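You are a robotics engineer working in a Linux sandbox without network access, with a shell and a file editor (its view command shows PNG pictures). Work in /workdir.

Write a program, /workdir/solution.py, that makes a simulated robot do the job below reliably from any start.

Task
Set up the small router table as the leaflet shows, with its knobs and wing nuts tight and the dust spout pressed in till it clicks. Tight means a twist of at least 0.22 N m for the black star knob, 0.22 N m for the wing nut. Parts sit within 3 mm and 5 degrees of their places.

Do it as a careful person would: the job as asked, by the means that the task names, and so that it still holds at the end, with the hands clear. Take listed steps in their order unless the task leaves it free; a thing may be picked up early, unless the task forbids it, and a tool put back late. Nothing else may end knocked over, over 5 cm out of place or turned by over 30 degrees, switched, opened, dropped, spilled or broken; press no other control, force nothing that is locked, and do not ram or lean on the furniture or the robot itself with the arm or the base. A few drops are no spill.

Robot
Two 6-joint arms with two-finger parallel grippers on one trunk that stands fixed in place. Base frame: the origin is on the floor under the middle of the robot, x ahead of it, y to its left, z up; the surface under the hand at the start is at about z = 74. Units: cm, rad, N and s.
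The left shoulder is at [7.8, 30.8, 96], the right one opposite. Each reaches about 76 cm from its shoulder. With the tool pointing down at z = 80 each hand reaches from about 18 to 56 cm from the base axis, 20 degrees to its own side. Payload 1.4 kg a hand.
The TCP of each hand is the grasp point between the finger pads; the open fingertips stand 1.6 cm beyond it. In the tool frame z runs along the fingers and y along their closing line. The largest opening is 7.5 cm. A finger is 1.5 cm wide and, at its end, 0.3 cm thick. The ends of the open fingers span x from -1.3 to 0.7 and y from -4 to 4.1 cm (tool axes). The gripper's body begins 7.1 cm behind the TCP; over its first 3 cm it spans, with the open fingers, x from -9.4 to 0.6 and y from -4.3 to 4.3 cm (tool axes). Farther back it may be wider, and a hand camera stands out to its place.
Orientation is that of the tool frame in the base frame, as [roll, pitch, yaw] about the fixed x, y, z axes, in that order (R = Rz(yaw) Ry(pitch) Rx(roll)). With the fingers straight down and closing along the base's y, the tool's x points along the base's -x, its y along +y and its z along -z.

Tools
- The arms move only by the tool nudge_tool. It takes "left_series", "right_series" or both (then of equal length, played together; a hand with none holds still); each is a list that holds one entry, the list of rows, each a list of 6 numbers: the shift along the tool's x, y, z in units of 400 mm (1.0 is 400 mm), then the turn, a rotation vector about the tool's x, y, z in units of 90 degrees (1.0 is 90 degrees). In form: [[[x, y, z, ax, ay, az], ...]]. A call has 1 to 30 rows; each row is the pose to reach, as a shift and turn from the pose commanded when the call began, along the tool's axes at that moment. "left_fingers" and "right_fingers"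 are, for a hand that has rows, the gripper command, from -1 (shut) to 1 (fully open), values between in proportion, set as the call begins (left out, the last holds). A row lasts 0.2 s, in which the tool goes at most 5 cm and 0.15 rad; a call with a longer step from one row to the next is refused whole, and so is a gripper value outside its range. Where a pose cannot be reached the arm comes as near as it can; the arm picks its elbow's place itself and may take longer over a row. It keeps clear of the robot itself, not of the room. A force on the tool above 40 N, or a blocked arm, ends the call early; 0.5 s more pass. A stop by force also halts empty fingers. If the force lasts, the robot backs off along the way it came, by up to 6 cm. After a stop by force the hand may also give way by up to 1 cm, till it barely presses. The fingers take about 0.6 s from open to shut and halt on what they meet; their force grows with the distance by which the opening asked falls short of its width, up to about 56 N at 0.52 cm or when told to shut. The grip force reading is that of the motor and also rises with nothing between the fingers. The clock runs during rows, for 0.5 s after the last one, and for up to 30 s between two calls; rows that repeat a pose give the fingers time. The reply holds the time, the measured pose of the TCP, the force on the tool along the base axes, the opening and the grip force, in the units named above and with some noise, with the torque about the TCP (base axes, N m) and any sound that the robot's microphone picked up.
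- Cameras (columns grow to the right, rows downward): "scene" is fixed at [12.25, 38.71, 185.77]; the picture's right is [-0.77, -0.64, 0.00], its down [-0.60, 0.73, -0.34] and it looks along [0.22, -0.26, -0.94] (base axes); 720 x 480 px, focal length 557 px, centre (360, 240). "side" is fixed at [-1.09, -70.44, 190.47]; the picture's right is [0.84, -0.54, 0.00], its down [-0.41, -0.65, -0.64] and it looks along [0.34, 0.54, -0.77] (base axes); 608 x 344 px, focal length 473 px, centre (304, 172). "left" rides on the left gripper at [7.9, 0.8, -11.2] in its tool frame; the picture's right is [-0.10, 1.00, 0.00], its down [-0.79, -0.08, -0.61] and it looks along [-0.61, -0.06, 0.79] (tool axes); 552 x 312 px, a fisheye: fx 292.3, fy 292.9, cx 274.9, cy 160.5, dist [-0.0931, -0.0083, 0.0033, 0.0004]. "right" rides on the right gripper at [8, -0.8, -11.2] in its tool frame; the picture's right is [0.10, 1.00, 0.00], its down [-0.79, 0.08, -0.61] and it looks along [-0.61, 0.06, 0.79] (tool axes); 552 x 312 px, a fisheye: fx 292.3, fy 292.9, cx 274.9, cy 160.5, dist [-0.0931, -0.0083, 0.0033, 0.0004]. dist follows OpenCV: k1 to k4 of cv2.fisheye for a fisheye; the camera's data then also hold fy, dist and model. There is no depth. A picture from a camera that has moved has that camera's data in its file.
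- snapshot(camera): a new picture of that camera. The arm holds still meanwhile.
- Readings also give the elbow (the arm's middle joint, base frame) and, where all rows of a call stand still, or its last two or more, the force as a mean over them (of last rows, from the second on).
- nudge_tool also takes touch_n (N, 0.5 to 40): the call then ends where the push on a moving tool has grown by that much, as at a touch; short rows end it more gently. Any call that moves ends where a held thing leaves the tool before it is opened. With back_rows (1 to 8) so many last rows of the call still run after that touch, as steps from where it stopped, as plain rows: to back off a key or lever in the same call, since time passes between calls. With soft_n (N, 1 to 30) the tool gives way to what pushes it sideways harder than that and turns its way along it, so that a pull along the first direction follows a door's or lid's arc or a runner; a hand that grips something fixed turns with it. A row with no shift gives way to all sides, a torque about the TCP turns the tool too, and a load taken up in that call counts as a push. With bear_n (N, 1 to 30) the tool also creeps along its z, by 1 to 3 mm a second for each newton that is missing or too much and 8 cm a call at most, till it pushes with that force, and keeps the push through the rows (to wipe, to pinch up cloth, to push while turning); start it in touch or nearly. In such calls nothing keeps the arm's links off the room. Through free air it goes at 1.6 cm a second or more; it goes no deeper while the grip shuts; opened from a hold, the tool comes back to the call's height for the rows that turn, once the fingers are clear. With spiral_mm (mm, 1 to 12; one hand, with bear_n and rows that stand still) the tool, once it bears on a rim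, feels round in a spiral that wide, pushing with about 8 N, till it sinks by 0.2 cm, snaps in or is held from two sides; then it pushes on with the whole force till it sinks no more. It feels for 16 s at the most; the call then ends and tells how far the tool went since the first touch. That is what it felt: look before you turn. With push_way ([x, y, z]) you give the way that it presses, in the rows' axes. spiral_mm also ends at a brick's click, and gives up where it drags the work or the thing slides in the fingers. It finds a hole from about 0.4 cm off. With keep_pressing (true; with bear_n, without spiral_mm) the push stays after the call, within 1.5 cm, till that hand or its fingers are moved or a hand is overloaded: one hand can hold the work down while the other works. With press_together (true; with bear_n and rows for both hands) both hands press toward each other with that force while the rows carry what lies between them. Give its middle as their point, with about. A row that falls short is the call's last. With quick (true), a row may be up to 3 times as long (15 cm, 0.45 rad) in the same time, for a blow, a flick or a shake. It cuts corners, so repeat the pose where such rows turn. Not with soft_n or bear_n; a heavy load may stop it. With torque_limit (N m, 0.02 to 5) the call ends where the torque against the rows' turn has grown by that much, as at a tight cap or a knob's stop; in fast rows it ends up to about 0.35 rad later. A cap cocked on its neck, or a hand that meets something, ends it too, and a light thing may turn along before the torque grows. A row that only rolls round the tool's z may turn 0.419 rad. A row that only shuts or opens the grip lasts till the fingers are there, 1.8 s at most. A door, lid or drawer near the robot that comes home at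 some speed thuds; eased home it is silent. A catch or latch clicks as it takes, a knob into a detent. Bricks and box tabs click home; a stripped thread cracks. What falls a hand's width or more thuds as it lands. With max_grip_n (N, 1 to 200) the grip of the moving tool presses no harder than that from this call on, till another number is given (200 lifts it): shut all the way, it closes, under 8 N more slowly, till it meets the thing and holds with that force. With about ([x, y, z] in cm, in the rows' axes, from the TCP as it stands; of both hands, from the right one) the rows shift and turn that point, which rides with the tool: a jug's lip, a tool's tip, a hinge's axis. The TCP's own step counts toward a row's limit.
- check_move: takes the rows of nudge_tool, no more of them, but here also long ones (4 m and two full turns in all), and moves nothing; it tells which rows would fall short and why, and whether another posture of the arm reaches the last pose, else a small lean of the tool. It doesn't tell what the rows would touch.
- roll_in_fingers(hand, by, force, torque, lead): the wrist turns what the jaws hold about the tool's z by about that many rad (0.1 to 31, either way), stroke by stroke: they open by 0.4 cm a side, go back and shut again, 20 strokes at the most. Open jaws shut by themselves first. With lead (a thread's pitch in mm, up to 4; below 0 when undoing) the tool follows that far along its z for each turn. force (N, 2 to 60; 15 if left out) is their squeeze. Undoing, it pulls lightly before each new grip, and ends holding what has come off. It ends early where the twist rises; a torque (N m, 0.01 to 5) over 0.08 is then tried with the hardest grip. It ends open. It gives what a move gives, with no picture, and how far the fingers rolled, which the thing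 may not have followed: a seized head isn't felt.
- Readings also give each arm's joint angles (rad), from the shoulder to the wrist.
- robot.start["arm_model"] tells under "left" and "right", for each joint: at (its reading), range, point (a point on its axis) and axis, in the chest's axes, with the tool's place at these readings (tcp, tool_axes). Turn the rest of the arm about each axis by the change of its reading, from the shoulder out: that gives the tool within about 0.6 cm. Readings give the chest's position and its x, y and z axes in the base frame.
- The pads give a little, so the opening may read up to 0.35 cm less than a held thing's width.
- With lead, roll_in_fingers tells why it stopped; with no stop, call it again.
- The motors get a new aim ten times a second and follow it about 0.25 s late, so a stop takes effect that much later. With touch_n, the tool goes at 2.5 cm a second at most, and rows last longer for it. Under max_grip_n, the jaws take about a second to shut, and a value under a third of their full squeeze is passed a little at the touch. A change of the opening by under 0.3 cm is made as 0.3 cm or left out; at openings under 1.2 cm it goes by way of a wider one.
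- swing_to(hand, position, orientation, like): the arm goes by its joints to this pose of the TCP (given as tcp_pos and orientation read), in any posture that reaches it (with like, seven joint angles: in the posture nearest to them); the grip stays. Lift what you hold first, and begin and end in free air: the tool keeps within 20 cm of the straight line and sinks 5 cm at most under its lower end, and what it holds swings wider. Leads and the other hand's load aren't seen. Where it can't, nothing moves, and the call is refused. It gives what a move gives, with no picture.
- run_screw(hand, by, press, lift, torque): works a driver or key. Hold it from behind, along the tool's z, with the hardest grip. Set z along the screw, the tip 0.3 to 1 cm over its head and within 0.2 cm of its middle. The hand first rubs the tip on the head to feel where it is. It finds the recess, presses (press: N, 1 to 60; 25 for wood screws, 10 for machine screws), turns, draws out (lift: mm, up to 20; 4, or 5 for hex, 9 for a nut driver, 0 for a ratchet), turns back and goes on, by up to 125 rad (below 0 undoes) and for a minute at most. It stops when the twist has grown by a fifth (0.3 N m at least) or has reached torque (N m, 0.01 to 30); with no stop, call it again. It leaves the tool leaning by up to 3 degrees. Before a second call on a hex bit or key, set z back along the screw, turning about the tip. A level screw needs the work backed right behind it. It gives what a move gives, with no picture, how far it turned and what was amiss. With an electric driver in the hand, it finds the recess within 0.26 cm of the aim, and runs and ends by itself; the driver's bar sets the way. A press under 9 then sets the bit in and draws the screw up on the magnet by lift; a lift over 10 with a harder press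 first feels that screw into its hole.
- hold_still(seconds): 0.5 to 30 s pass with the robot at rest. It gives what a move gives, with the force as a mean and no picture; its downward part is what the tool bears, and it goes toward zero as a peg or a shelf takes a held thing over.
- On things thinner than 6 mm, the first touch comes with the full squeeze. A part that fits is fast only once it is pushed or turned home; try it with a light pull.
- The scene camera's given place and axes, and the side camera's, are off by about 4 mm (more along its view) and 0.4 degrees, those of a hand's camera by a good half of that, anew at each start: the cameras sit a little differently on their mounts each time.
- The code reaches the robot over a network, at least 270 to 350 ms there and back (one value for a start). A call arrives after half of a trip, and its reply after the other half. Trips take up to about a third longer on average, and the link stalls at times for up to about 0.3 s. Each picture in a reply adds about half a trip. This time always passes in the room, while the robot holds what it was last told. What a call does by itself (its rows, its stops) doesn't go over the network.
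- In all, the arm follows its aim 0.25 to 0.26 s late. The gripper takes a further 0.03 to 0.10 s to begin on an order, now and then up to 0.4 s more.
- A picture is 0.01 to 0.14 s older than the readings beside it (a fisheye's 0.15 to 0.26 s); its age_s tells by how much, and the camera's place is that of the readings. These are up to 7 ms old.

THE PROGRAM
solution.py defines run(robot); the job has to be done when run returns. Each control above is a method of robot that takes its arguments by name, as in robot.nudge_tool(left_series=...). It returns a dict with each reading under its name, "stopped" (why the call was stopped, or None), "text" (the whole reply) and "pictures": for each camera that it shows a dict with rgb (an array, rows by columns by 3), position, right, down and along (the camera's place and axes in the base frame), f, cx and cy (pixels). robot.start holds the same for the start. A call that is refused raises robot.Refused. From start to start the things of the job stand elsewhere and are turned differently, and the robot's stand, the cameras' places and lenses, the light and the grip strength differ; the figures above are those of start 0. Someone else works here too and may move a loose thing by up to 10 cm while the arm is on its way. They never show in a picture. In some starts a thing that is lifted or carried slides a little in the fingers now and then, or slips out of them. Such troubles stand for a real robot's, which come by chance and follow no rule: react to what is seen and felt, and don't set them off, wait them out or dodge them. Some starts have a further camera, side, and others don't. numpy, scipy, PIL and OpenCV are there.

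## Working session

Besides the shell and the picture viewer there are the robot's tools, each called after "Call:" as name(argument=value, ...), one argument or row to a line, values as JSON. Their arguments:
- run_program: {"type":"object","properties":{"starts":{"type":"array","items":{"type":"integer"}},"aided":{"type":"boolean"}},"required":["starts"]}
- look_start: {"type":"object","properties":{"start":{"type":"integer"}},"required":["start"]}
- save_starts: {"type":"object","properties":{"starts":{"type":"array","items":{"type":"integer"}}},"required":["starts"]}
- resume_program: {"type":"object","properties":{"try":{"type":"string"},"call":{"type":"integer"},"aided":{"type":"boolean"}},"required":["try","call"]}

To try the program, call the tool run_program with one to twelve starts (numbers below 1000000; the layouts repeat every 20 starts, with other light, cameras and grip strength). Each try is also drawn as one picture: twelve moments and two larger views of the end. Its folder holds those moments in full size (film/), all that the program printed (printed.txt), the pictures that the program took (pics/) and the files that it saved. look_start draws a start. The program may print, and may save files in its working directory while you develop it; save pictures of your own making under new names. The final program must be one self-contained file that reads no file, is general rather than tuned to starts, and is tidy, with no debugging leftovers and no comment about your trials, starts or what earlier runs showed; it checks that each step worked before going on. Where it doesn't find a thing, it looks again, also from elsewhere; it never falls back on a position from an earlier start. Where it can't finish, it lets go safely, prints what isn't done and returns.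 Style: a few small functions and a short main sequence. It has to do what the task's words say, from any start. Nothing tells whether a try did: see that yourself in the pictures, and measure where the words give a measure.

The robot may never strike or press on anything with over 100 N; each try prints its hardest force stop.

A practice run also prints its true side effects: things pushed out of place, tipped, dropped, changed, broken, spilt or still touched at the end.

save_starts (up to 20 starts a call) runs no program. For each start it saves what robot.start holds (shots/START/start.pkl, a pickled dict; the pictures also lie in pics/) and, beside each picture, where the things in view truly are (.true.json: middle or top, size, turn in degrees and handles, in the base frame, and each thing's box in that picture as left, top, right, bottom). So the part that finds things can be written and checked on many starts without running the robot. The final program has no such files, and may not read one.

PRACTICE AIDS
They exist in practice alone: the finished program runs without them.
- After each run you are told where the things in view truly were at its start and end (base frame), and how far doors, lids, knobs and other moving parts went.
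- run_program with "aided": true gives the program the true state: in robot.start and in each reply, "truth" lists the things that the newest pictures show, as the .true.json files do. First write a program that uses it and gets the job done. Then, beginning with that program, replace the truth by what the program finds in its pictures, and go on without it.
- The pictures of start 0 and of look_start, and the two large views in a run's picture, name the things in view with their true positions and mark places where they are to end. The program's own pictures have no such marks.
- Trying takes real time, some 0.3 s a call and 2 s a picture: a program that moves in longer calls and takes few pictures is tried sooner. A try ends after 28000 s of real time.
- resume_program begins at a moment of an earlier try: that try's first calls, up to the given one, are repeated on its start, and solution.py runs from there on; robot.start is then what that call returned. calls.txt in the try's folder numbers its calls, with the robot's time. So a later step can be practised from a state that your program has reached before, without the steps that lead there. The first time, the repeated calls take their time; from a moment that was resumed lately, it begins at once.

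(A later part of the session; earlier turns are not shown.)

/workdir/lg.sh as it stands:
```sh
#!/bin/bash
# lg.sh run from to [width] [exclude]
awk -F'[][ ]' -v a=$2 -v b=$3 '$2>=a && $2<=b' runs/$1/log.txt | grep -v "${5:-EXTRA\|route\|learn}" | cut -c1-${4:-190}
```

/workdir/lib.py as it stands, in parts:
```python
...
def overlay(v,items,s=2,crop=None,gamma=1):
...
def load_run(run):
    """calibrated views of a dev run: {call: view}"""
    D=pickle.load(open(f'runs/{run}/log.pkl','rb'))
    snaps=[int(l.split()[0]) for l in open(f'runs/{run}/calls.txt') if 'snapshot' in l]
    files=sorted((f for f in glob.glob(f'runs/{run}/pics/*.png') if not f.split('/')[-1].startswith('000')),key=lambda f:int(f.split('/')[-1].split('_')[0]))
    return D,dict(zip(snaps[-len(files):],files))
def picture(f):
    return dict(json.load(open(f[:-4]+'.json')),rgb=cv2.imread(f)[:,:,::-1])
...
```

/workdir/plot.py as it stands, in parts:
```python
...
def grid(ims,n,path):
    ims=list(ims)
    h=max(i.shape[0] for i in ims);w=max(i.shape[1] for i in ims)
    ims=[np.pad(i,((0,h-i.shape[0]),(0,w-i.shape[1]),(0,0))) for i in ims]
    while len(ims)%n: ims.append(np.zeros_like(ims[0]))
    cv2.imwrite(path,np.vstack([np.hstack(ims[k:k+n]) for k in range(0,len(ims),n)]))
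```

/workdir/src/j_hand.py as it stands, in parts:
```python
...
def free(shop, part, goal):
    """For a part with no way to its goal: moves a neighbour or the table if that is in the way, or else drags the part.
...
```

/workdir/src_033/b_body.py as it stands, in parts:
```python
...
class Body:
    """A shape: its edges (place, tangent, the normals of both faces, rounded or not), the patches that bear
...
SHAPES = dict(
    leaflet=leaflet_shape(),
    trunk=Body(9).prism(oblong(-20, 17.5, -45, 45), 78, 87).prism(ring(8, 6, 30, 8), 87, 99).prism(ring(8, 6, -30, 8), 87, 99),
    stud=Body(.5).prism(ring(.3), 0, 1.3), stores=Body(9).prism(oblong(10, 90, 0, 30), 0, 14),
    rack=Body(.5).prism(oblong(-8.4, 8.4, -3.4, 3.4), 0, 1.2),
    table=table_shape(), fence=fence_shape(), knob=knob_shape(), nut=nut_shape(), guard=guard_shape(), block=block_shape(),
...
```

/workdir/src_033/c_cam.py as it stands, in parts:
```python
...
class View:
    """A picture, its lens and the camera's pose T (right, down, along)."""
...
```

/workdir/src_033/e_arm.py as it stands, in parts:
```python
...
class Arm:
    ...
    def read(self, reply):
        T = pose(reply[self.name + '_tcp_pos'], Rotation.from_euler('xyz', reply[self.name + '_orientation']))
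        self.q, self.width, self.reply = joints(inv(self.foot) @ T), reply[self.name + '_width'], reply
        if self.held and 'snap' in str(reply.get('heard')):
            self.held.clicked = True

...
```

```bash
cd /workdir; for s in 41 42 43 45 46 50 51 53 54 56 57 59; do echo == $s; grep "TROUBLE\|HALT\|END\|STOP\|left on\|GAVE" runs/034_start$s/log.txt | cut -c1-170; done
```

```text
== 41
[864 2188] END real 2587 cpu 102
== 42
[71 213] STOP {'left hand out of reach, approached as far as the arm can': "row 26 (row 26: the arm would meet the robot's body; short by 0.5 cm and 0.017 rad)"} F [0.4, 
[72 214] TROUBLE the left arm was stopped
[84 258] STOP {'right hand out of reach, approached as far as the arm can': "row 24 (row 24: the arm would meet the robot's body; short by 0.9 cm and 0.017 rad)"} F [-0.3
[85 259] TROUBLE the right arm was stopped
[98 317] STOP {'left hand out of reach, approached as far as the arm can': "row 26 (row 26: the arm would meet the robot's body; short by 0.4 cm and 0.017 rad)"} F [0.5, 
[99 318] TROUBLE the left arm was stopped
[111 362] STOP {'right hand out of reach, approached as far as the arm can': "row 28 (row 28: the arm would meet the robot's body; short by 0.6 cm and 0.017 rad)"} F [1.1
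[112 363] TROUBLE the right arm was stopped
[338 950] TROUBLE the left hand does not get where it should
[889 2406] STOP {'left hand out of reach, approached as far as the arm can': "row 5 (row 5: the arm would meet the robot's body; short by 0.1 cm and 0.07 rad)"} F [-0.5, 
[890 2407] TROUBLE the left arm was stopped
[890 2407] HALT troubles
[890 2407] END real 2506 cpu 163
== 43
[219 437] TROUBLE the washer does not go in
[224 445] STOP {'left hand out of reach, approached as far as the arm can': "row 1 (row 1: the arm can't take that pose from this posture; short by 0.0 cm and 0.052 rad)"
[235 479] left on washer 0.25 [ 0.73 -0.08 16.4  -0.    0.09 -0.03] TRUE [ 4.35 -9.41  7.  ] tilt 90 yaw -86.0
[238 489] TROUBLE the washer is not where it was
[247 520] left on washer 0.26 [-0.12  0.15 -0.53  0.   -0.02 -0.05] TRUE [ 4.35 -9.41  7.  ] tilt 90 yaw -86.0
[273 584] TROUBLE the washer does not sit in its place
[282 612] left on washer 0.28 [ 0.13  0.19 13.2   0.01 -0.08  0.16] TRUE [ 1.35 -8.41  7.  ] tilt 90 yaw -92.0
[284 616] TROUBLE the washer is not where it was
[293 644] left on washer 0.21 [ 0.03  0.47 12.36 -0.07 -0.02 -0.02] TRUE [ 1.35 -8.41  7.  ] tilt 90 yaw -92.0
[296 654] TROUBLE the washer is not where it was
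[305 683] left on washer 0.19 [ 0.17 -0.21  8.28 -0.03  0.06  0.17] TRUE [ 1.35 -8.41  7.  ] tilt 90 yaw -92.0
[307 688] TROUBLE the washer is not where it was
[307 688] HALT troubles
[307 688] END real 833 cpu 67
== 45
[726 1991] TROUBLE the nut is not where it was
[1053 2881] END real 3130 cpu 170
== 46
[43 138] TROUBLE the fence is not where it was
[1137 2789] TROUBLE the block does not sit in its place
[1146 2814] left on block 0.35 [ 0.37  0.45 11.22 -0.27  0.4   2.35] TRUE [3.78 0.34 8.  ] tilt 90 yaw -155.0
[1178 2879] STOP {'stopped': 'stopped in row 15 (left hand): the force on the tool passed its limit at 40 N (the readings are from after the stop); the commanded pose is 
[1179 2880] TROUBLE the left arm was stopped
[1185 2890] STOP {'stopped': 'stopped in row 7 (left hand): the arm was blocked (hand on something outside); the commanded pose is now the measured one', 'stops so far': 
[1196 2920] left on block 0.43 [ 0.79 -0.64  7.17  0.38  0.41 -1.89] TRUE [-4.22 -0.66  8.  ] tilt 90 yaw -158.0
[1219 2967] END real 3231 cpu 156
== 50
[924 2449] END real 2756 cpu 111
== 51
[277 950] TROUBLE no washer is to be found
[363 1286] TROUBLE no washer is to be found
[393 1415] HALT troubles
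[393 1415] END real 1518 cpu 391
== 53
[452 1248] TROUBLE the spout is not where it was
[915 2404] END real 2657 cpu 118
== 54
[934 2439] END real 2687 cpu 113
== 56
[249 656] STOP {'stopped': 'stopped in row 4 (left hand): the force on the tool passed its limit at 40 N (the readings are from after the stop); the commanded pose is now
[250 658] TROUBLE the left arm was stopped
[561 1473] STOP {'stopped': 'stopped in row 14 (left hand): the held thing left the tool; the commanded pose is now the measured one', 'heard': 'thud', 'stops so far': '1
[562 1474] TROUBLE the left arm was stopped
[572 1502] left on nut 0.18 [ 0.01 -1.02  6.91  0.15  0.07  7.3 ] TRUE [ 228.8 -110.  -111. ] tilt 114 yaw -42.0
[574 1506] TROUBLE the nut is out of reach
[583 1565] TROUBLE the nut is out of reach
[592 1624] TROUBLE the nut is out of reach
[601 1684] TROUBLE the nut is out of reach
[601 1684] HALT troubles
[601 1684] END real 2002 cpu 305
== 57
[242 746] TROUBLE no washer is to be found
[342 1111] TROUBLE no washer is to be found
[437 1458] TROUBLE no washer is to be found
[437 1458] HALT troubles
[437 1458] END real 1493 cpu 302
== 59
[985 2645] END real 2861 cpu 129
```

```bash
cd /workdir && ./lg.sh 034_start42 60 130 230 "EXTRA\|learn\|noted" | head -70; echo; ./lg.sh 034_start42 325 340 230 "EXTRA\|learn\|noted";  echo; ./lg.sh 034_start42 865 890 230 "EXTRA\|learn\|noted"
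```

```text
[60 168]    follow left 6 miss [-0.5   0.89  0.95 -4.85  1.28  1.13]
[61 168] table left share 0.93 sd [0.27 0.24 0.37 2.74 5.61 2.87]
[61 168] check fence 0.93 [ 0.79 -0.11  0.27 -0.02 -0.27 -0.22] TRUE [ 0.53 -0.17 -0.  ] tilt 0 yaw 0.0
[62 168] DONE fence TRUE [ 0.53 -0.17 -0.  ] tilt 0 yaw 0.0
[62 168] STATE 1
[62 168] examine washer [22.84 -4.85 74.4 ]
[62 168] route left [ 10.65  56.96 101.98] len 90.0 gap [1.03 4.  ] 1.8
[64 178]    follow left 31 miss [ 0.08 -0.74  1.01 -0.46 -6.68 -0.74]
[64 178] route right [22.79 -0.85 87.83] len 110.0 gap [4.   3.45] 3.5
[66 188]    follow right 38 miss [  2.69  11.31   5.54  50.78  10.15 -11.72]
[67 188] plan washer [22.52 -5.07] 16 cost 4.9 left first 1.6 to goal 1.8 lean 10.0 10.0
[67 188] route right [ 10.65 -56.94 101.98] len 110.0 gap [3.23 4.  ] 3.2
[69 200]    follow right 38 miss [-0.18  1.58  0.22  6.03  2.18  3.73]
[69 200] route left [21.37 -4.63 79.97] len 124.0 gap [4.   0.11] 0.8
[71 213] STOP {'left hand out of reach, approached as far as the arm can': "row 26 (row 26: the arm would meet the robot's body; short by 0.5 cm and 0.017 rad)"} F [0.4, 0.1, 2.0] M [0.02, -0.05, 0.03] w 4.19 lag [-15.  34.  14. -
[72 214] TROUBLE the left arm was stopped
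[75 218]    follow left 5 miss [-1.15  0.08  0.11 -1.21 -1.46 -0.57]
[76 220] route left [ 10.65  56.96 101.98] len 124.0 gap [0.47 4.  ] 1.3
[78 232]    follow left 43 miss [-1.06 -1.37  0.21 -2.37  5.89 -2.83]
[79 232] table seen scene 0.97 [-0.08  0.11  0.14  0.    0.    0.  ]
[80 232] table seen side 0.46 [-0.08  0.14 -0.   -0.   -0.   -0.  ]
[80 232] examine washer [22.84 -4.85 74.4 ]
[80 232] route right [22.78 -0.85 87.83] len 110.0 gap [4.   3.45] 3.5
[82 250]    follow right 38 miss [  3.03  11.13   3.62  45.83   4.36 -12.44]
[83 250] plan washer [22.43 -5.08] 16 cost 6.8 right first 2.0 to [ 31.  -14.5] 0.0 lean 21.0 21.0
[83 250] route right [21.43 -4.38 80.27] len 64.0 gap [3.97 0.02] 0.5
[84 258] STOP {'right hand out of reach, approached as far as the arm can': "row 24 (row 24: the arm would meet the robot's body; short by 0.9 cm and 0.017 rad)"} F [-0.3, 1.2, 2.1] M [-0.08, 0.01, -0.08] w 4.21 lag [ -4.  38. 115
[85 259] TROUBLE the right arm was stopped
[87 262] route right [ 10.65 -56.94 101.98] len 121.0 gap [1.26 4.  ] 1.8
[89 274]    follow right 42 miss [-0.49  0.75  1.06 -2.16  3.34 -1.03]
[90 274] table seen scene 0.97 [-0.07  0.11  0.15  0.    0.    0.  ]
[91 274] table seen side 0.47 [-0.06  0.23 -0.   -0.   -0.   -0.  ]
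[91 274] examine washer [22.84 -4.85 74.4 ]
[91 274] route right [22.79 -0.85 87.83] len 110.0 gap [4.   3.46] 3.5
[93 291]    follow right 38 miss [  2.34  10.35   4.21  42.     6.73 -10.35]
[94 291] plan washer [22.46 -5.13] 16 cost 6.8 left first 2.6 to goal 2.7 lean 5.0 5.0
[94 291] route right [ 10.65 -56.94 101.98] len 110.0 gap [3.27 4.  ] 3.3
[96 304]    follow right 38 miss [-0.02  1.39  0.05  2.34  5.7   5.72]
[96 304] route left [21.23 -5.99 79.83] len 127.0 gap [4.   0.04] 0.8
[98 317] STOP {'left hand out of reach, approached as far as the arm can': "row 26 (row 26: the arm would meet the robot's body; short by 0.4 cm and 0.017 rad)"} F [0.5, 1.0, 2.4] M [-0.05, 0.0, 0.02] w 4.19 lag [-16.  36.  14.  2
[99 318] TROUBLE the left arm was stopped
[102 323]    follow left 6 miss [ 0.48 -0.58  1.56  3.49 -0.33  2.52]
[103 324] route left [ 10.65  56.96 101.98] len 126.0 gap [0.27 4.  ] 1.3
[105 335]    follow left 44 miss [ 1.8   0.15  0.27  5.01 -4.12 -3.22]
[106 335] table seen scene 0.97 [-0.08  0.11  0.14  0.    0.    0.  ]
[107 335] table seen side 0.49 [-0.09  0.08 -0.02 -0.   -0.    0.  ]
[107 335] examine washer [22.84 -4.85 74.4 ]
[107 335] route right [22.78 -0.85 87.83] len 110.0 gap [4.   3.45] 3.5
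[109 352]    follow right 38 miss [ 3.71 11.59  6.   47.83 -2.86 -9.63]
[110 352] plan washer [22.49 -5.09] 16 cost 8.0 right first 2.8 to [ 31.  -14.5] 0.2 lean 36.0 36.0
[110 352] route right [22.28 -5.81 79.82] len 80.0 gap [4.  0.2] 1.1
[111 362] STOP {'right hand out of reach, approached as far as the arm can': "row 28 (row 28: the arm would meet the robot's body; short by 0.6 cm and 0.017 rad)"} F [1.1, -0.1, 2.8] M [-0.01, 0.11, -0.02] w 4.21 lag [ 12.  18.  5
[112 363] TROUBLE the right arm was stopped
[116 369]    follow right 7 miss [-0.23  1.15 -0.27 -0.88 -3.01  2.39]
[116 369] route right [ 10.65 -56.94 101.98] len 114.0 gap [1.41 4.  ] 2.2
[118 382]    follow right 40 miss [  0.01  -2.61   1.79 -12.3   -0.7    0.83]
[119 382] table seen scene 0.97 [-0.08  0.11  0.14  0.    0.    0.  ]
[120 382] table seen side 0.46 [-0.08  0.15 -0.   -0.   -0.   -0.  ]
[120 382] examine washer [22.84 -4.84 74.4 ]
[120 382] route right [22.79 -0.85 87.83] len 110.0 gap [4.   3.46] 3.5
[122 400]    follow right 38 miss [ 0.38  7.76  2.95 33.37 14.27 -8.58]
[123 400] plan washer [22.42 -5.06] 16 cost 8.2 left first 3.2 to [46. 38.] 0.2 lean 15.0 15.0
[123 400] route right [ 10.65 -56.94 101.98] len 110.0 gap [3.44 4.  ] 3.5
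[125 412]    follow right 38 miss [0.45 1.09 0.12 0.19 6.53 5.69]
[125 412] route left [21.39 -6.72 79.62] len 132.0 gap [4.   0.83] 1.5
[127 423]    follow left 46 miss [ 1.08 -0.67  1.16 -5.18 -3.65 -3.04]
[128 423] part washer share 1.0 moved [ 2.38  3.04  0.17 -0.05  0.04 -0.09] truth [ 3.59 -3.59  0.42] tilt 0.1/0 yaw 10.1/-9.0
[129 425]    follow left 3 miss [ 0.52 -0.13  0.29 -1.03 -0.56 -5.75]
[130 425] part washer share 0.9 moved [ 1.09  1.28  1.94 -2.71  0.29  0.5 ] truth [ 4.68 -2.05  2.24] tilt 2.7/0 yaw 10.6/-9.0

[325 896] DONE washer TRUE [ 0.43  0.77 -0.  ] tilt 0 yaw -67.0
[325 896] STATE 3
[325 896] examine knob [ 37.53 -11.58  75.17]
[325 896] route left [ 10.65  56.96 101.98] len 87.0 gap [2.72 4.  ] 3.1
[327 907]    follow left 30 miss [-0.13 -0.23 -0.44  2.   -1.72 -1.02]
[327 907] route right [ 39.98 -10.35  80.78] len 92.0 gap [4.   2.91] 3.0
[329 916]    follow right 32 miss [  2.98  -0.42   0.75   5.81 -12.02  -3.31]
[330 916] plan knob [ 37.16 -11.59] 44 cost 1.5 left first 0.0 to goal 0.0 lean 10.0 10.0
[330 916] route right [ 10.65 -56.94 101.98] len 95.0 gap [2.9 4. ] 3.1
[332 929]    follow right 33 miss [ 0.21  0.53  1.4  -0.16 -2.49 -1.36]
[332 929] route left [ 35.28 -11.59  81.08] len 120.0 gap [4.   2.89] 2.9
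[334 941]    follow left 42 miss [  2.16  -2.6    3.79 -14.24 -10.2   -0.25]
[335 941] part knob share 0.57 moved [ 1.64 -0.71  0.66  2.33  7.41 -1.32] truth [ 4.9  -5.2   0.64] tilt 7.8/0 yaw 2.0/-117.0
[336 946]    follow left 15 miss [-13.92  18.4  -25.22  84.04  66.29  -2.26]
[337 948]    follow left 5 miss [ 0.32 -1.48  6.92 -7.92 -8.66  0.49]
[338 950]    follow left 4 miss [-10.45  12.7  -16.13  60.08  52.69  -2.56]
[338 950] TROUBLE the left hand does not get where it should

[866 2349]    follow right 30 miss [-3.16 -2.59 -0.77 -5.31 12.34  0.67]
[867 2349] plan nut [ 33.02 -17.47] 410 cost 2.3 left first 0.3 to goal 0.5 lean 20.0 21.0
[867 2349] route right [ 10.65 -56.94 101.98] len 90.0 gap [3.5 4. ] 3.6
[869 2359]    follow right 31 miss [ -4.79  -6.26   8.07 -38.88  20.71  32.75]
[869 2359] route left [ 32.83 -16.38  80.76] len 130.0 gap [4.   2.35] 2.7
[871 2372]    follow left 45 miss [  2.54  -3.69   3.62 -12.82  -6.8    3.41]
[872 2372] part nut share 0.49 moved [ 3.6  -1.8   0.01 -0.61  0.14  0.78] truth [ 4.85 -5.43 -0.1 ] tilt 0.2/0 yaw 150.6/150.0
[873 2375]    follow left 3 miss [-0.26  2.   -1.54  1.45  0.01 -1.14]
[874 2375] part nut share 0.42 moved [ 0.21  0.87 -0.33 -0.02  0.08  0.86] truth [ 5.07 -4.56 -0.43] tilt 0.1/0 yaw 151.5/150.0
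[875 2378]    follow left 5 miss [-1.08  1.43 -1.04  4.35  3.99 -1.39]
[876 2380] grip nut 3.5 F [-3.2, 5.4, 0.2] M [-0.02, 0.04, -0.07] w 3.5 lag [ -8.  25. -13. -25. -17. -17.]
[877 2382]    follow left 4 miss [-0.31  0.11  2.86 -1.15 -1.87  2.27]
[878 2382] held nut share 0.45 moved [-0.4  -0.14 -1.05 -0.12  4.44  0.08] truth [ 7.22 -3.71  0.92] tilt 4.5/1 yaw 151.5/150.0 w 3.5
[878 2382] STATE held
[878 2382] route left [23.12 17.86 88.91] len 113.0 gap [2.81 1.34] 2.5
[880 2392]    follow left 39 miss [ 0.3   0.98  0.46 -2.18 -0.75  5.82]
[881 2394]    follow left 3 miss [ 0.29 -0.1  -0.38 -2.05 -0.9   3.85]
[882 2394] table left share 0.97 sd [0.52 0.4  0.31 2.73 3.99 3.46]
[882 2394] held nut share 0.42 moved [-0.45  0.25  0.67  0.11 -4.33 -0.07] truth [ 5.4  -3.93  0.45] tilt 4.4/5 yaw -89.5/-91.0 w 3.5
[883 2397]    follow left 5 miss [-0.91  1.04 -1.07  3.72  2.93 -3.07]
[884 2397] table left share 0.97 sd [0.5  0.43 0.33 3.17 4.28 3.75]
[884 2397] held nut share 0.47 moved [ 0.57  0.59  0.37 -0.02  0.12  0.01] truth [ 6.1  -2.84 -0.57] tilt 0.5/0 yaw -90.2/-92.0 w 3.5
[885 2399]    follow left 2 miss [ 0.63  2.57 -0.51  2.94  1.59  8.88]
[886 2401]    follow left 2 miss [-0.42  1.11  0.16  0.15  3.33  4.67]
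[887 2403]    follow left 7 miss [-0.32  0.76  6.83  1.96  0.13  0.83]
[888 2403] peck nut 0 [-0.32  0.81  5.83  1.96  0.13  0.83] F [-2.7, 1.6, 11.4] M [0.05, -0.04, -0.01] w 3.5 lag [-11.  27.  35. -55. -15.  -2.] TRUE [1.8 0.  7. ] tilt 5 yaw -1.0 [ 9. 17. 16. 18. 16. 13. 11. 24. 22. 21. 18. 17.]
[889 2406] STOP {'left hand out of reach, approached as far as the arm can': "row 5 (row 5: the arm would meet the robot's body; short by 0.1 cm and 0.07 rad)"} F [-0.5, -1.4, 5.8] M [0.03, -0.02, 0.08] w 3.5 lag [ 56.  19.  -7.  
[890 2407] TROUBLE the left arm was stopped
[890 2407] HALT troubles
[890 2407] END real 2506 cpu 163
```

```bash
cd /workdir && cat src/d_kin.py; grep -n "def gripper" -A22 src/b_body.py; grep -h "meet the robot" runs/0[23]*/log.txt | wc -l;  grep -l "meet the robot" runs/0[23]*/log.txt
```

```text
# ---------------------------------------------------------------- the arms

UPPER, FORE, KINK, WRIST = 26.4, 25.22, .2404, 7.39
TOOL = shift(4.4, 0, 16.63)
LOW, HIGH = np.array([-2.5, -1.5, .25, -1.53, -1.53, -2.05]), np.array([2.5, 2.05, 3.05, 1.53, 1.53, 2.05])
PLAY = np.array([1.5, 1.5, .7, 2, 2.2, 1.2]) / 1000
FINGER = [(1.6, -.55, .3), (0, -1.9, .55), (-2.9, -5.6, 1.5), (-4.3, -9.4, 2.3), (-7.1, -9.4, 2.3)]  # z, back edge, thickness
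TIPS = np.array([[-.5, 0, 1.5], [.6, 0, 1.5]])  # the corners of the fingers' ends
FRICTION = np.array([[7.5, 18, 15, 22, 20, 15], [7.5, 23, 22, 23, 19, 15]]) / 1000  # how far the joints trail, each way


def links(q):
    """The frames of the shoulder, the elbow, the wrist and the hand, from the arm's foot."""
    q = np.moveaxis(q, -1, 0)
    shoulder = turn(Z, q[0]) @ shift(2, 0, 0) @ turn(Y, q[1])
    elbow = shoulder @ shift(z=UPPER) @ turn(Y, q[2] - KINK)
    wrist = elbow @ shift(z=FORE) @ turn(Y, q[3] + KINK)
    return shoulder, elbow, wrist, wrist @ shift(z=WRIST) @ turn(X, q[4]) @ turn(Z, q[5]) @ TOOL


def joints(T):
    """The joint angles that put the hand at T; beyond its reach the elbow's angle falls below KINK."""
    x, y, z = np.moveaxis((T @ inv(TOOL))[..., :3, 3], -1, 0)
    R = np.moveaxis(turn(Z, -np.arctan2(y, x)) @ T, (-2, -1), (0, 1))
    pitch = np.arctan2(R[0, 2], R[2, 2]) % (2 * pi)
    r, z = np.hypot(x, y) - 2 - WRIST * np.sin(pitch), z - WRIST * np.cos(pitch)
    cos = (r * r + z * z - UPPER ** 2 - FORE ** 2) / (2 * UPPER * FORE)
    bend = np.arccos(cos.clip(-1, 1))
    shoulder = np.arctan2(r, z) - np.arctan2(FORE * np.sin(bend), UPPER + FORE * np.cos(bend))
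    elbow = bend + KINK - (cos - 1).clip(0)
    return np.stack([np.arctan2(y, x), shoulder, elbow, pitch - shoulder - elbow,
                     -np.arcsin(R[1, 2].clip(-1, 1)), np.arctan2(R[1, 0], R[1, 1])], -1)


def gripper(width):
    """The fingers at this opening and the gripper's body, in the hand's frame."""
    body = Body(1).solid([(x, y, z) for x in (-9.4, .9) for y in (-4.3, 4.3) for z in (-7.1, -10)])
    for side in (-1, 1):
        for pair in zip(FINGER, FINGER[1:]):
            body.solid([(x, side * (width / 2 + y), z) for z, back, thick in pair for x in (back - .1, .75) for y in (0, thick)])
    return body


def gripper_balls(width):
    """Balls (x, y, z, radius) that fill the fingers, the gripper's body, its camera and the wrist. They are the more
    generous the farther they are from the fingertips."""
    rows = [(1.35, -.6, .15), (.6, -1.4, .22), (-.5, -2.6, .35), (-1.8, -4.3, .6), (-3.2, -6.6, .95), (-5.3, -9.7, 1.3)]
    fingers = [(x, side * (width / 2 + r), z, r) for z, back, r in rows for x in np.linspace(back + r, .7 - r, 4) for side in (-1, 1)]
    body = [(x, y, -9, 2.3) for x in (-7.8, -4.4, -1) for y in (-2.6, 0, 2.6)]
    return np.array(fingers + body + [(-4.4, 0, -13, 4.2), (-4.4, 0, -19, 4.2), (3.5, 0, -14, 2), *((8.5, y, -11.4, 2.1) for y in (-1.6, 1.6))])
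18
runs/023_start18/log.txt
runs/031_start38/log.txt
runs/034_start42/log.txt
```

```bash
cd /workdir && ./lg.sh 034_start43 105 240 250 "EXTRA\|learn\|noted\|follow\|route" | sed 's/\[ *[0-9. ]*\]$//' | head -90
```

```text
[107 260] plan washer [34.77 -6.64] 16 cost 3.3 left first 0.0 to goal 1.8 lean 10.0 10.0
[112 283] part washer share 0.96 moved [ 2.55 -0.33  0.45 -0.16 -0.14  0.09] truth [-5.75 -6.72  1.09] tilt 0.4/0 yaw 0.3/91.0
[114 285] part washer share 0.89 moved [ 0.52  1.02  0.06 -0.11 -0.    0.03] truth [-5.26 -5.54  0.94] tilt 0.1/0 yaw 0.3/91.0
[116 289] grip washer 2.24 F [-2.6, 1.8, 0.8] M [0.02, 0.06, -0.02] w 2.24 lag [  6.  29. -18. -14. -19.   2.]
[118 291] held washer share 0.89 moved [-0.38  0.72 -0.06  0.03 -0.85 -0.01] truth [-4.89 -5.88 -0.09] tilt 1.0/0 yaw 0.4/91.0 w 2.24
[118 291] STATE held
[121 299] table left share 0.9 sd 
[121 299] held washer share 0.85 moved [-0.58  0.02  0.87  0.02 -1.09 -0.  ] truth [-5.65 -5.15  0.46] tilt 1.2/1 yaw 27.2/118.0 w 2.24
[123 302] table left share 0.93 sd 
[123 302] held washer share 0.76 moved [ 0.81  0.06 -0.9   0.    1.17 -0.  ] truth [-3.91 -5.3   1.97] tilt 1.1/2 yaw 27.3/118.0 w 2.24
[127 308] peck washer 0 [-0.06  0.03 16.08 -2.9  -4.04  1.19] F [4.4, -1.0, 5.0] M [-0.01, 0.05, -0.02] w 2.24 lag [ -0.   3.  27. -42.  -1.   1.] TRUE [ 5.35 -1.41 15.  ] tilt 0 yaw 91.0 
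[130 312] peck washer 1 [  2.    -0.85  14.18  -7.42 -11.65  -0.25] F [5.8, -1.3, -0.3] M [0.05, 0.05, 0.04] w 2.24 lag [ -8. -31.  19. -25.  15.   0.] TRUE [ 6.35 -2.41 15.  ] tilt 0 yaw 91.0 
[133 316] peck washer 2 [  2.75  -0.41  15.2   -8.83 -14.23   3.29] F [5.2, -2.1, 1.0] M [0.02, 0.07, 0.01] w 2.24 lag [ -2. -30.  20. -26.  -2.   2.] TRUE [ 7.35 -3.41 15.  ] tilt 0 yaw 91.0 
[136 321] peck washer 3 [  1.98  -0.89  14.72  -6.82 -13.81  -2.66] F [5.2, -2.5, 1.8] M [0.01, 0.06, -0.05] w 2.24 lag [ -0. -28.  15. -23.  -2. -17.] TRUE [ 5.35 -2.41 15.  ] tilt 0 yaw 91.0 
[139 325] peck washer 4 [ 0.7  -0.35 15.12 -4.4  -8.41  1.11] F [5.8, -1.4, 0.8] M [0.08, 0.01, 0.01] w 2.24 lag [ -0. -29.  18. -31.  17.   1.] TRUE [ 6.35 -2.41 15.  ] tilt 0 yaw 91.0 
[141 327] table left share 0.92 sd 
[141 327] held washer share 0.74 moved [-0.02 -0.08 -0.02 -0.02 -0.01  0.  ] truth [-3.15 -5.44  1.17] tilt 0.3/1 yaw 27.2/118.0 w 2.24
[143 329] table left share 0.88 sd 
[143 329] held washer share 0.73 moved [-0.04  0.07 -0.03  0.02 -0.   -0.  ] truth [-4.19 -5.35  0.52] tilt 0.4/0 yaw 27.2/118.0 w 2.24
[147 335] peck washer 5 [  3.01  -0.85  16.31  -7.75 -18.49  -0.23] F [6.0, -2.6, 2.9] M [0.09, 0.02, -0.04] w 2.24 lag [ -1. -24.  15. -23.  17. -16.] TRUE [ 8.35 -3.41 15.  ] tilt 0 yaw 91.0 
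[150 340] peck washer 6 [  2.27   0.15  14.99  -2.59 -11.65   2.3 ] F [6.4, -2.8, 1.3] M [0.05, 0.07, 0.02] w 2.24 lag [  6. -31.  24. -32.   1.   1.] TRUE [ 5.35 -2.41 15.  ] tilt 0 yaw 91.0 
[153 344] peck washer 7 [ 1.11 -1.41 15.06 -3.18 -9.25 -2.81] F [5.1, -1.9, 1.8] M [-0.03, 0.05, -0.02] w 2.24 lag [ -5. -31.  23. -34. -18. -16.] TRUE [ 3.35 -1.41 15.  ] tilt 1 yaw 91.0 
[156 348] peck washer 8 [  2.08  -1.14  15.08  -4.82 -12.06  -1.3 ] F [5.3, -2.4, 1.3] M [0.05, 0.05, 0.02] w 2.24 lag [  8. -31.  23. -31.  17.  15.] TRUE [ 4.35 -1.41 15.  ] tilt 0 yaw 91.0 
[159 353] peck washer 9 [-1.43  0.39 14.71 -0.66  1.3   0.77] F [4.1, -2.6, 1.0] M [0.07, 0.02, 0.06] w 2.24 lag [  7. -30.  20. -43.  17.  17.] TRUE [ 1.35  0.59 14.  ] tilt 1 yaw 91.0 
[161 355] table left share 0.86 sd 
[161 355] held washer share 0.73 moved [-0.   -0.03  0.01 -0.01 -0.12  0.  ] truth [-3.09 -5.96  1.31] tilt 0.4/2 yaw 27.2/119.0 w 2.24
[163 357] table left share 0.92 sd 
[163 357] held washer share 0.77 moved [ 0.02  0.06  0.02  0.    0.05 -0.  ] truth [-3.41 -6.36  0.69] tilt 0.4/2 yaw 27.1/119.0 w 2.24
[167 363] peck washer 10 [-0.04 -0.57 15.16 -2.06 -5.86 -3.92] F [5.4, -1.1, 6.1] M [-0.01, 0.09, -0.03] w 2.24 lag [ -6.   3.  16. -33.  -0. -17.] TRUE [ 5.35 -1.41 15.  ] tilt 1 yaw 91.0 
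[170 367] peck washer 11 [ 0.33  0.51 15.14 -2.28 -5.26  2.06] F [0.7, -0.2, 7.4] M [0.0, 0.09, -0.03] w 2.24 lag [ -1.  37.  18. -34.  -0. -14.] TRUE [ 5.35 -1.41 15.  ] tilt 1 yaw 92.0 
[173 371] peck washer 12 [  1.98  -1.52  13.82  -6.97 -11.2    0.6 ] F [6.7, -1.1, 1.8] M [0.03, 0.06, -0.03] w 2.24 lag [ -7. -31.  17. -24.  15. -13.] TRUE [ 6.35 -3.41 15.  ] tilt 1 yaw 92.0 
[176 376] peck washer 13 [  2.6   -1.46  14.91  -7.97 -12.82  -2.09] F [6.3, -2.5, 1.5] M [0.02, 0.0, 0.04] w 2.24 lag [ -7. -32.  22. -27.  -2.  14.] TRUE [ 6.35 -4.41 15.  ] tilt 0 yaw 92.0 
[179 380] peck washer 14 [ 1.19 -0.8  14.94 -2.85 -7.15 -0.47] F [5.9, -2.2, 1.6] M [0.04, 0.09, 0.01] w 2.24 lag [  0. -34.  26. -35.  -0. -15.] TRUE [ 4.35 -3.41 15.  ] tilt 1 yaw 92.0 
[181 382] table left share 0.91 sd 
[181 382] held washer share 0.74 moved [-0.03 -0.03  0.02  0.01  0.21 -0.  ] truth [-2.93 -5.22  1.45] tilt 0.2/1 yaw 27.0/119.0 w 2.24
[183 384] table left share 0.9 sd 
[183 384] held washer share 0.73 moved [ 0.    0.01 -0.01  0.01  0.04 -0.  ] truth [-4.56 -4.17  0.78] tilt 0.3/1 yaw 27.1/119.0 w 2.24
[187 390] peck washer 15 [  1.58  -1.48  15.68  -3.5  -10.6   -0.52] F [5.6, -2.0, 2.2] M [0.0, 0.05, 0.01] w 2.24 lag [  1. -33.  26. -34.   0.   1.] TRUE [ 3.35 -1.41 15.  ] tilt 1 yaw 92.0 
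[190 394] peck washer 16 [  2.41  -1.6   15.31  -6.02 -13.07   1.79] F [6.0, -1.4, 2.0] M [0.03, 0.03, -0.05] w 2.24 lag [  1. -33.  25. -29.  17. -12.] TRUE [ 4.35 -0.41 15.  ] tilt 0 yaw 92.0 
[193 399] peck washer 17 [  3.09  -1.02  16.25  -6.91 -16.73  -0.77] F [2.6, -0.4, 1.6] M [0.07, 0.04, -0.02] w 2.24 lag [ -0.   1.  22. -26.  17.  -0.] TRUE [ 5.35 -0.41 15.  ] tilt 0 yaw 92.0 
[196 403] peck washer 18 [-0.13 -0.91 15.19 -1.28 -5.02 -4.56] F [3.0, -0.1, 6.7] M [-0.02, 0.04, 0.0] w 2.24 lag [ -5.  31.  22. -37.  -0.  -2.] TRUE [ 3.35  0.59 15.  ] tilt 1 yaw 92.0 
[199 407] peck washer 19 [  2.54  -0.86  16.13  -6.77 -15.09   1.8 ] F [2.8, -0.9, 1.1] M [0.06, 0.03, 0.03] w 2.24 lag [ -0.   2.  20. -27.  17.   2.] TRUE [ 7.35 -0.41 16.  ] tilt 0 yaw 92.0 
[201 409] table left share 0.9 sd 
[201 409] held washer share 0.69 moved [-0.18 -0.15 -0.18 -0.02 -0.04  0.  ] truth [-1.87 -5.97 -2.33] tilt 0.1/1 yaw 27.0/119.0 w 2.24
[203 411] table left share 0.88 sd 
[203 411] held washer share 0.74 moved [-0.14  0.06  0.06  0.01 -1.96 -0.  ] truth [-2.88 -6.98 -0.74] tilt 2.6/1 yaw 27.0/119.0 w 2.24
[207 419] peck washer 20 [  2.54  -0.2   16.46  -7.12 -16.91  -0.22] F [4.9, -1.6, 1.1] M [0.05, 0.03, 0.05] w 2.21 lag [ -1. -24.  13. -22.  17.  14.] TRUE [ 4.35 -1.41 19.  ] tilt 2 yaw 92.0 
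[210 424] peck washer 21 [  2.86  -1.06  14.54  -7.67 -14.53   3.03] F [5.8, -1.6, 1.4] M [-0.01, 0.06, -0.04] w 2.21 lag [ -1. -32.  20. -23.  -1. -12.] TRUE [ 3.35 -2.41 18.  ] tilt 2 yaw 92.0 
[213 428] peck washer 22 [ 1.79 -0.39 11.89 -6.18 -9.72 -0.86] F [6.6, -1.5, 0.6] M [0.01, 0.04, -0.04] w 2.21 lag [ -1. -31.   9. -18.  -2. -17.] TRUE [ 1.35 -2.41 15.  ] tilt 3 yaw 92.0 
[216 433] peck washer 23 [  1.62  -0.04  13.93  -6.92 -11.56   0.33] F [6.7, -2.0, 2.5] M [-0.01, 0.03, 0.04] w 2.21 lag [ -1. -26.   7. -19.  -2.  -0.] TRUE [ 2.35 -2.41 15.  ] tilt 3 yaw 93.0 
[219 437] peck washer 24 [  2.03  -1.26  14.75  -6.72 -14.91  -2.27] F [6.2, -1.9, 1.3] M [0.01, 0.05, 0.01] w 2.21 lag [ -7. -26.  11. -20.  16.  15.] TRUE [ 2.35 -2.41 15.  ] tilt 3 yaw 92.0 
[219 437] TROUBLE the washer does not go in
[222 441] pull 0.2145264140219183 F [-3.8, 1.7, -0.3] M [-0.04, -0.04, 0.01] w 2.21 lag [ -1.  12. -21.  26.  -0.  -1.]
[224 445] STOP {'left hand out of reach, approached as far as the arm can': "row 1 (row 1: the arm can't take that pose from this posture; short by 0.0 cm and 0.052 rad)"} F [0.7, -0.9, 0.8] M [-0.01, 0.02, -0.01] w 3.53 lag [  0. -43.  25. -38.   1.
[231 459] table seen scene 0.86 [-0.1   0.08 -0.    0.    0.    0.  ]
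[232 459] table seen side 0.9 [-0.09  0.06  0.06  0.    0.    0.  ]
[235 479] table left share 0.82 sd 
[235 479] left on washer 0.25 [ 0.73 -0.08 16.4  -0.    0.09 -0.03] TRUE [ 4.35 -9.41  7.  ] tilt 90 yaw -86.0
[238 489] part washer share 0.24 moved [-0.42 -0.65 -0.21  0.03  0.05  0.  ] truth [-7.54  1.97  9.19] tilt 0.1/90 yaw -93.1/-179.0
[238 489] TROUBLE the washer is not where it was
```

```bash
cd /workdir && cat sv.py | head -40; S=1.6 python3 sv.py 034_start43 123 163
```

```text
exec(open('lib.py').read())
run=sys.argv[1]; D,files=load_run(run); ims=[]; import os
for call in map(int,sys.argv[2:]):
    S=[s for s in D['shots'] if s['call']==call]
    v=View(picture(files[call])); items=[]
    for s in S:
        v.T=s['cam']; v.free=np.unpackbits(s['free'])[:v.free.size].reshape(v.free.shape)>0
        b=SHAPES[s['name']]
        if s.get('body'): b=Body(1); b.__dict__.update(s['body'])
        if s['T'] is not None: items.append((b,s['T'],inv(s['cam'])@s['T']))
    items=[(b,v.T@rel) for b,T,rel in items]
    im=overlay(v,items if not os.environ.get('RAW') else [],float(os.environ.get('S',1.5)),gamma=float(os.environ.get('G',.8))); cv2.putText(im,str(call),(5,20),0,.7,(0,255,255),2); ims.append(im)
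grid(ims,int(os.environ.get('N',2)),'view/sv.png')
```

View /workdir/view/sv.png

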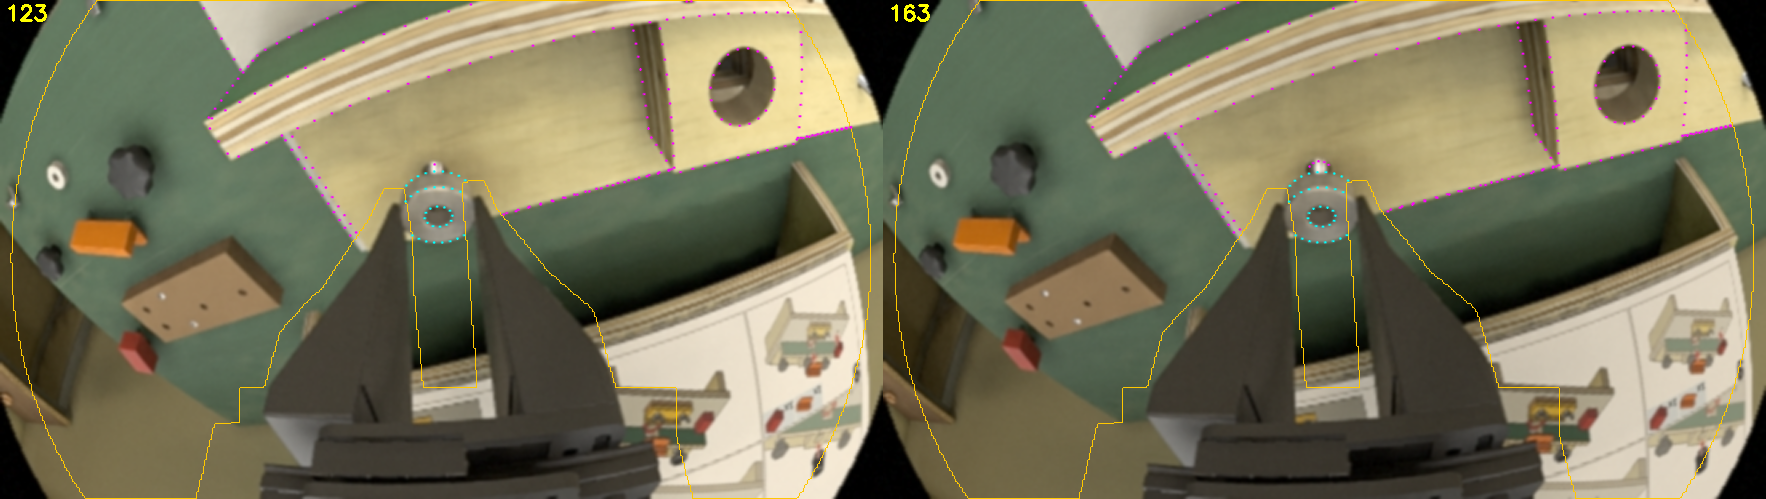

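```bash
cd /workdir && cat lib.py | head -60; cat > t61.py <<'EOF'
exec(open('lib.py').read())
run=sys.argv[1]; D,files=load_run(run); ims=[]
x0,y0,x1,y1=map(int,sys.argv[2].split(','))
for call in map(int,sys.argv[3:]):
    S=[s for s in D['shots'] if s['call']==call]
    v=View(picture(files[call])); items=[]
    for s in S:
        v.T=s['cam']; v.free=np.unpackbits(s['free'])[:v.free.size].reshape(v.free.shape)>0
        b=SHAPES[s['name']]
        if s.get('body'): b=Body(1); b.__dict__.update(s['body'])
        if s['T'] is not None: items.append((b,s['T'],inv(s['cam'])@s['T']))
    items=[(b,v.T@rel) for b,T,rel in items]
    for it in ([],items):
        im=overlay(v,it,6,gamma=.8)[y0*6:y1*6,x0*6:x1*6].copy(); cv2.putText(im,str(call),(5,20),0,.7,(0,255,255),2); ims.append(im)
grid(ims,2,'view/sv.png')
EOF
python3 t61.py 034_start43 210,70,340,170 121 123
```

```text
import pickle,json,glob,sys
for _f in sorted(glob.glob('/workdir/src/*.py')): exec(compile(open(_f).read(),_f,'exec'))
from plot import panel,grid
np.set_printoptions(precision=2,suppress=True,linewidth=170)
def things(tr):
    T={}
    for t in (tr['things'] if isinstance(tr,dict) else tr): T.setdefault(t['name'].split()[-1],[]).append(t)
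    return T
def overlay(v,items,s=2,crop=None,gamma=1):
    im=cv2.resize((255*(v.rgb[:,:,::-1]/255)**gamma).astype('u1'),None,fx=s,fy=s,interpolation=cv2.INTER_CUBIC)
    m=cv2.resize(v.free.astype("u1"),None,fx=s,fy=s,interpolation=cv2.INTER_NEAREST)
    if crop is None: cv2.drawContours(im,cv2.findContours(m,cv2.RETR_LIST,cv2.CHAIN_APPROX_NONE)[0],-1,(0,200,255),1)
    for i,(b,T) in enumerate(items):
        E=v.edges(b,T,[x for k,x in enumerate(items) if k!=i])
        for u in v.pixel(at(T,E[:,:3])): cv2.circle(im,(int((u[0]+.5)*s*8),int((u[1]+.5)*s*8)),5,[(255,0,255),(255,255,0),(255,0,0),(0,0,255)][i%4],-1,cv2.LINE_AA,3)
    if crop is not None:
        c,r=crop; u=v.pixel(np.array(c,float)); im=cv2.getRectSubPix(im,(int(2*r*s),int(2*r*s)),(float(u[0]*s),float(u[1]*s)))
    return im
HEIGHT=dict(fence=4.8,riser=1.2,featherboard=1.2,washer=.8,knob=2.6,block=3.6,spout=5.2,guard=3.6,nut=2.2)
def true_pose(kind,t):
    if kind=='table': return shift(*t['centre'][:2],TOP)@turn(Z,np.radians(t['yaw']))
    return shift(*t['centre'])@turn(Z,np.radians(t['yaw']))@turn(X if kind in('guard','nut') else Y,np.radians(t['tilt']))@shift(z=-HEIGHT[kind]/2)
def log(*a): print(*a)
def record(a): pass
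def all_truth(st):
    T={}
    for f in glob.glob(f'/workdir/shots/{st}/pics/*.true.json'):
        for t in json.load(open(f))['things']: T[(t['name'],tuple(t['centre']))]=t
    return things(list(T.values()))
def load_run(run):
    """calibrated views of a dev run: {call: view}"""
    D=pickle.load(open(f'runs/{run}/log.pkl','rb'))
    snaps=[int(l.split()[0]) for l in open(f'runs/{run}/calls.txt') if 'snapshot' in l]
    files=sorted((f for f in glob.glob(f'runs/{run}/pics/*.png') if not f.split('/')[-1].startswith('000')),key=lambda f:int(f.split('/')[-1].split('_')[0]))
    return D,dict(zip(snaps[-len(files):],files))
def picture(f):
    return dict(json.load(open(f[:-4]+'.json')),rgb=cv2.imread(f)[:,:,::-1])
def hand_view(D,files,call):
    f=files[call]; h=f.split('_')[-1][:-4]; v=View(picture(f))
    S=pickle.loads(D['states'][max([k for k in D['states'] if k<=call] or [min(D['states'])])])
    a=Arm.__new__(Arm); a.__dict__.update(S['arms'][h=='right'])
    r=[r for r in D['rec'] if r['h']==h and r['call']<call][-1]; a.q,a.aim,a.width=r['q'],r['aim'],r['w']
    v.T,v.free[-70:,150:-130]=a.camera(),False; v.blank(gripper(a.width),a.hand(),3)
    for s in D['shots']:
        if s['call']==call and s.get('cam') is not None: v.T=s['cam']
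    v.arm=a
    return v
class _R: Refused=Exception
def shop_at(D,call):
    """the shop as frozen last before this call, with the arms as recorded at the call"""
    exec(open('dev_head.py').read().split('def thaw')[1].split('def run')[0].join(['def thaw','']),globals())
    shop,_=thaw(_R(),D['states'][max([k for k in D['states'] if k<=call] or [min(D['states'])])])
    for a in shop.arms:
        r=[r for r in D['rec'] if r['h']==a.name and r['call']<=call]
        if r: a.q,a.aim,a.width=r[-1]['q'],r[-1]['aim'],r[-1]['w']
    for s in D['shots']:
        if s['call']<=call and s['name']=='table' and s['T'] is not None: shop.table.T=level(s['T'],shop.table.T)
    return shop
```

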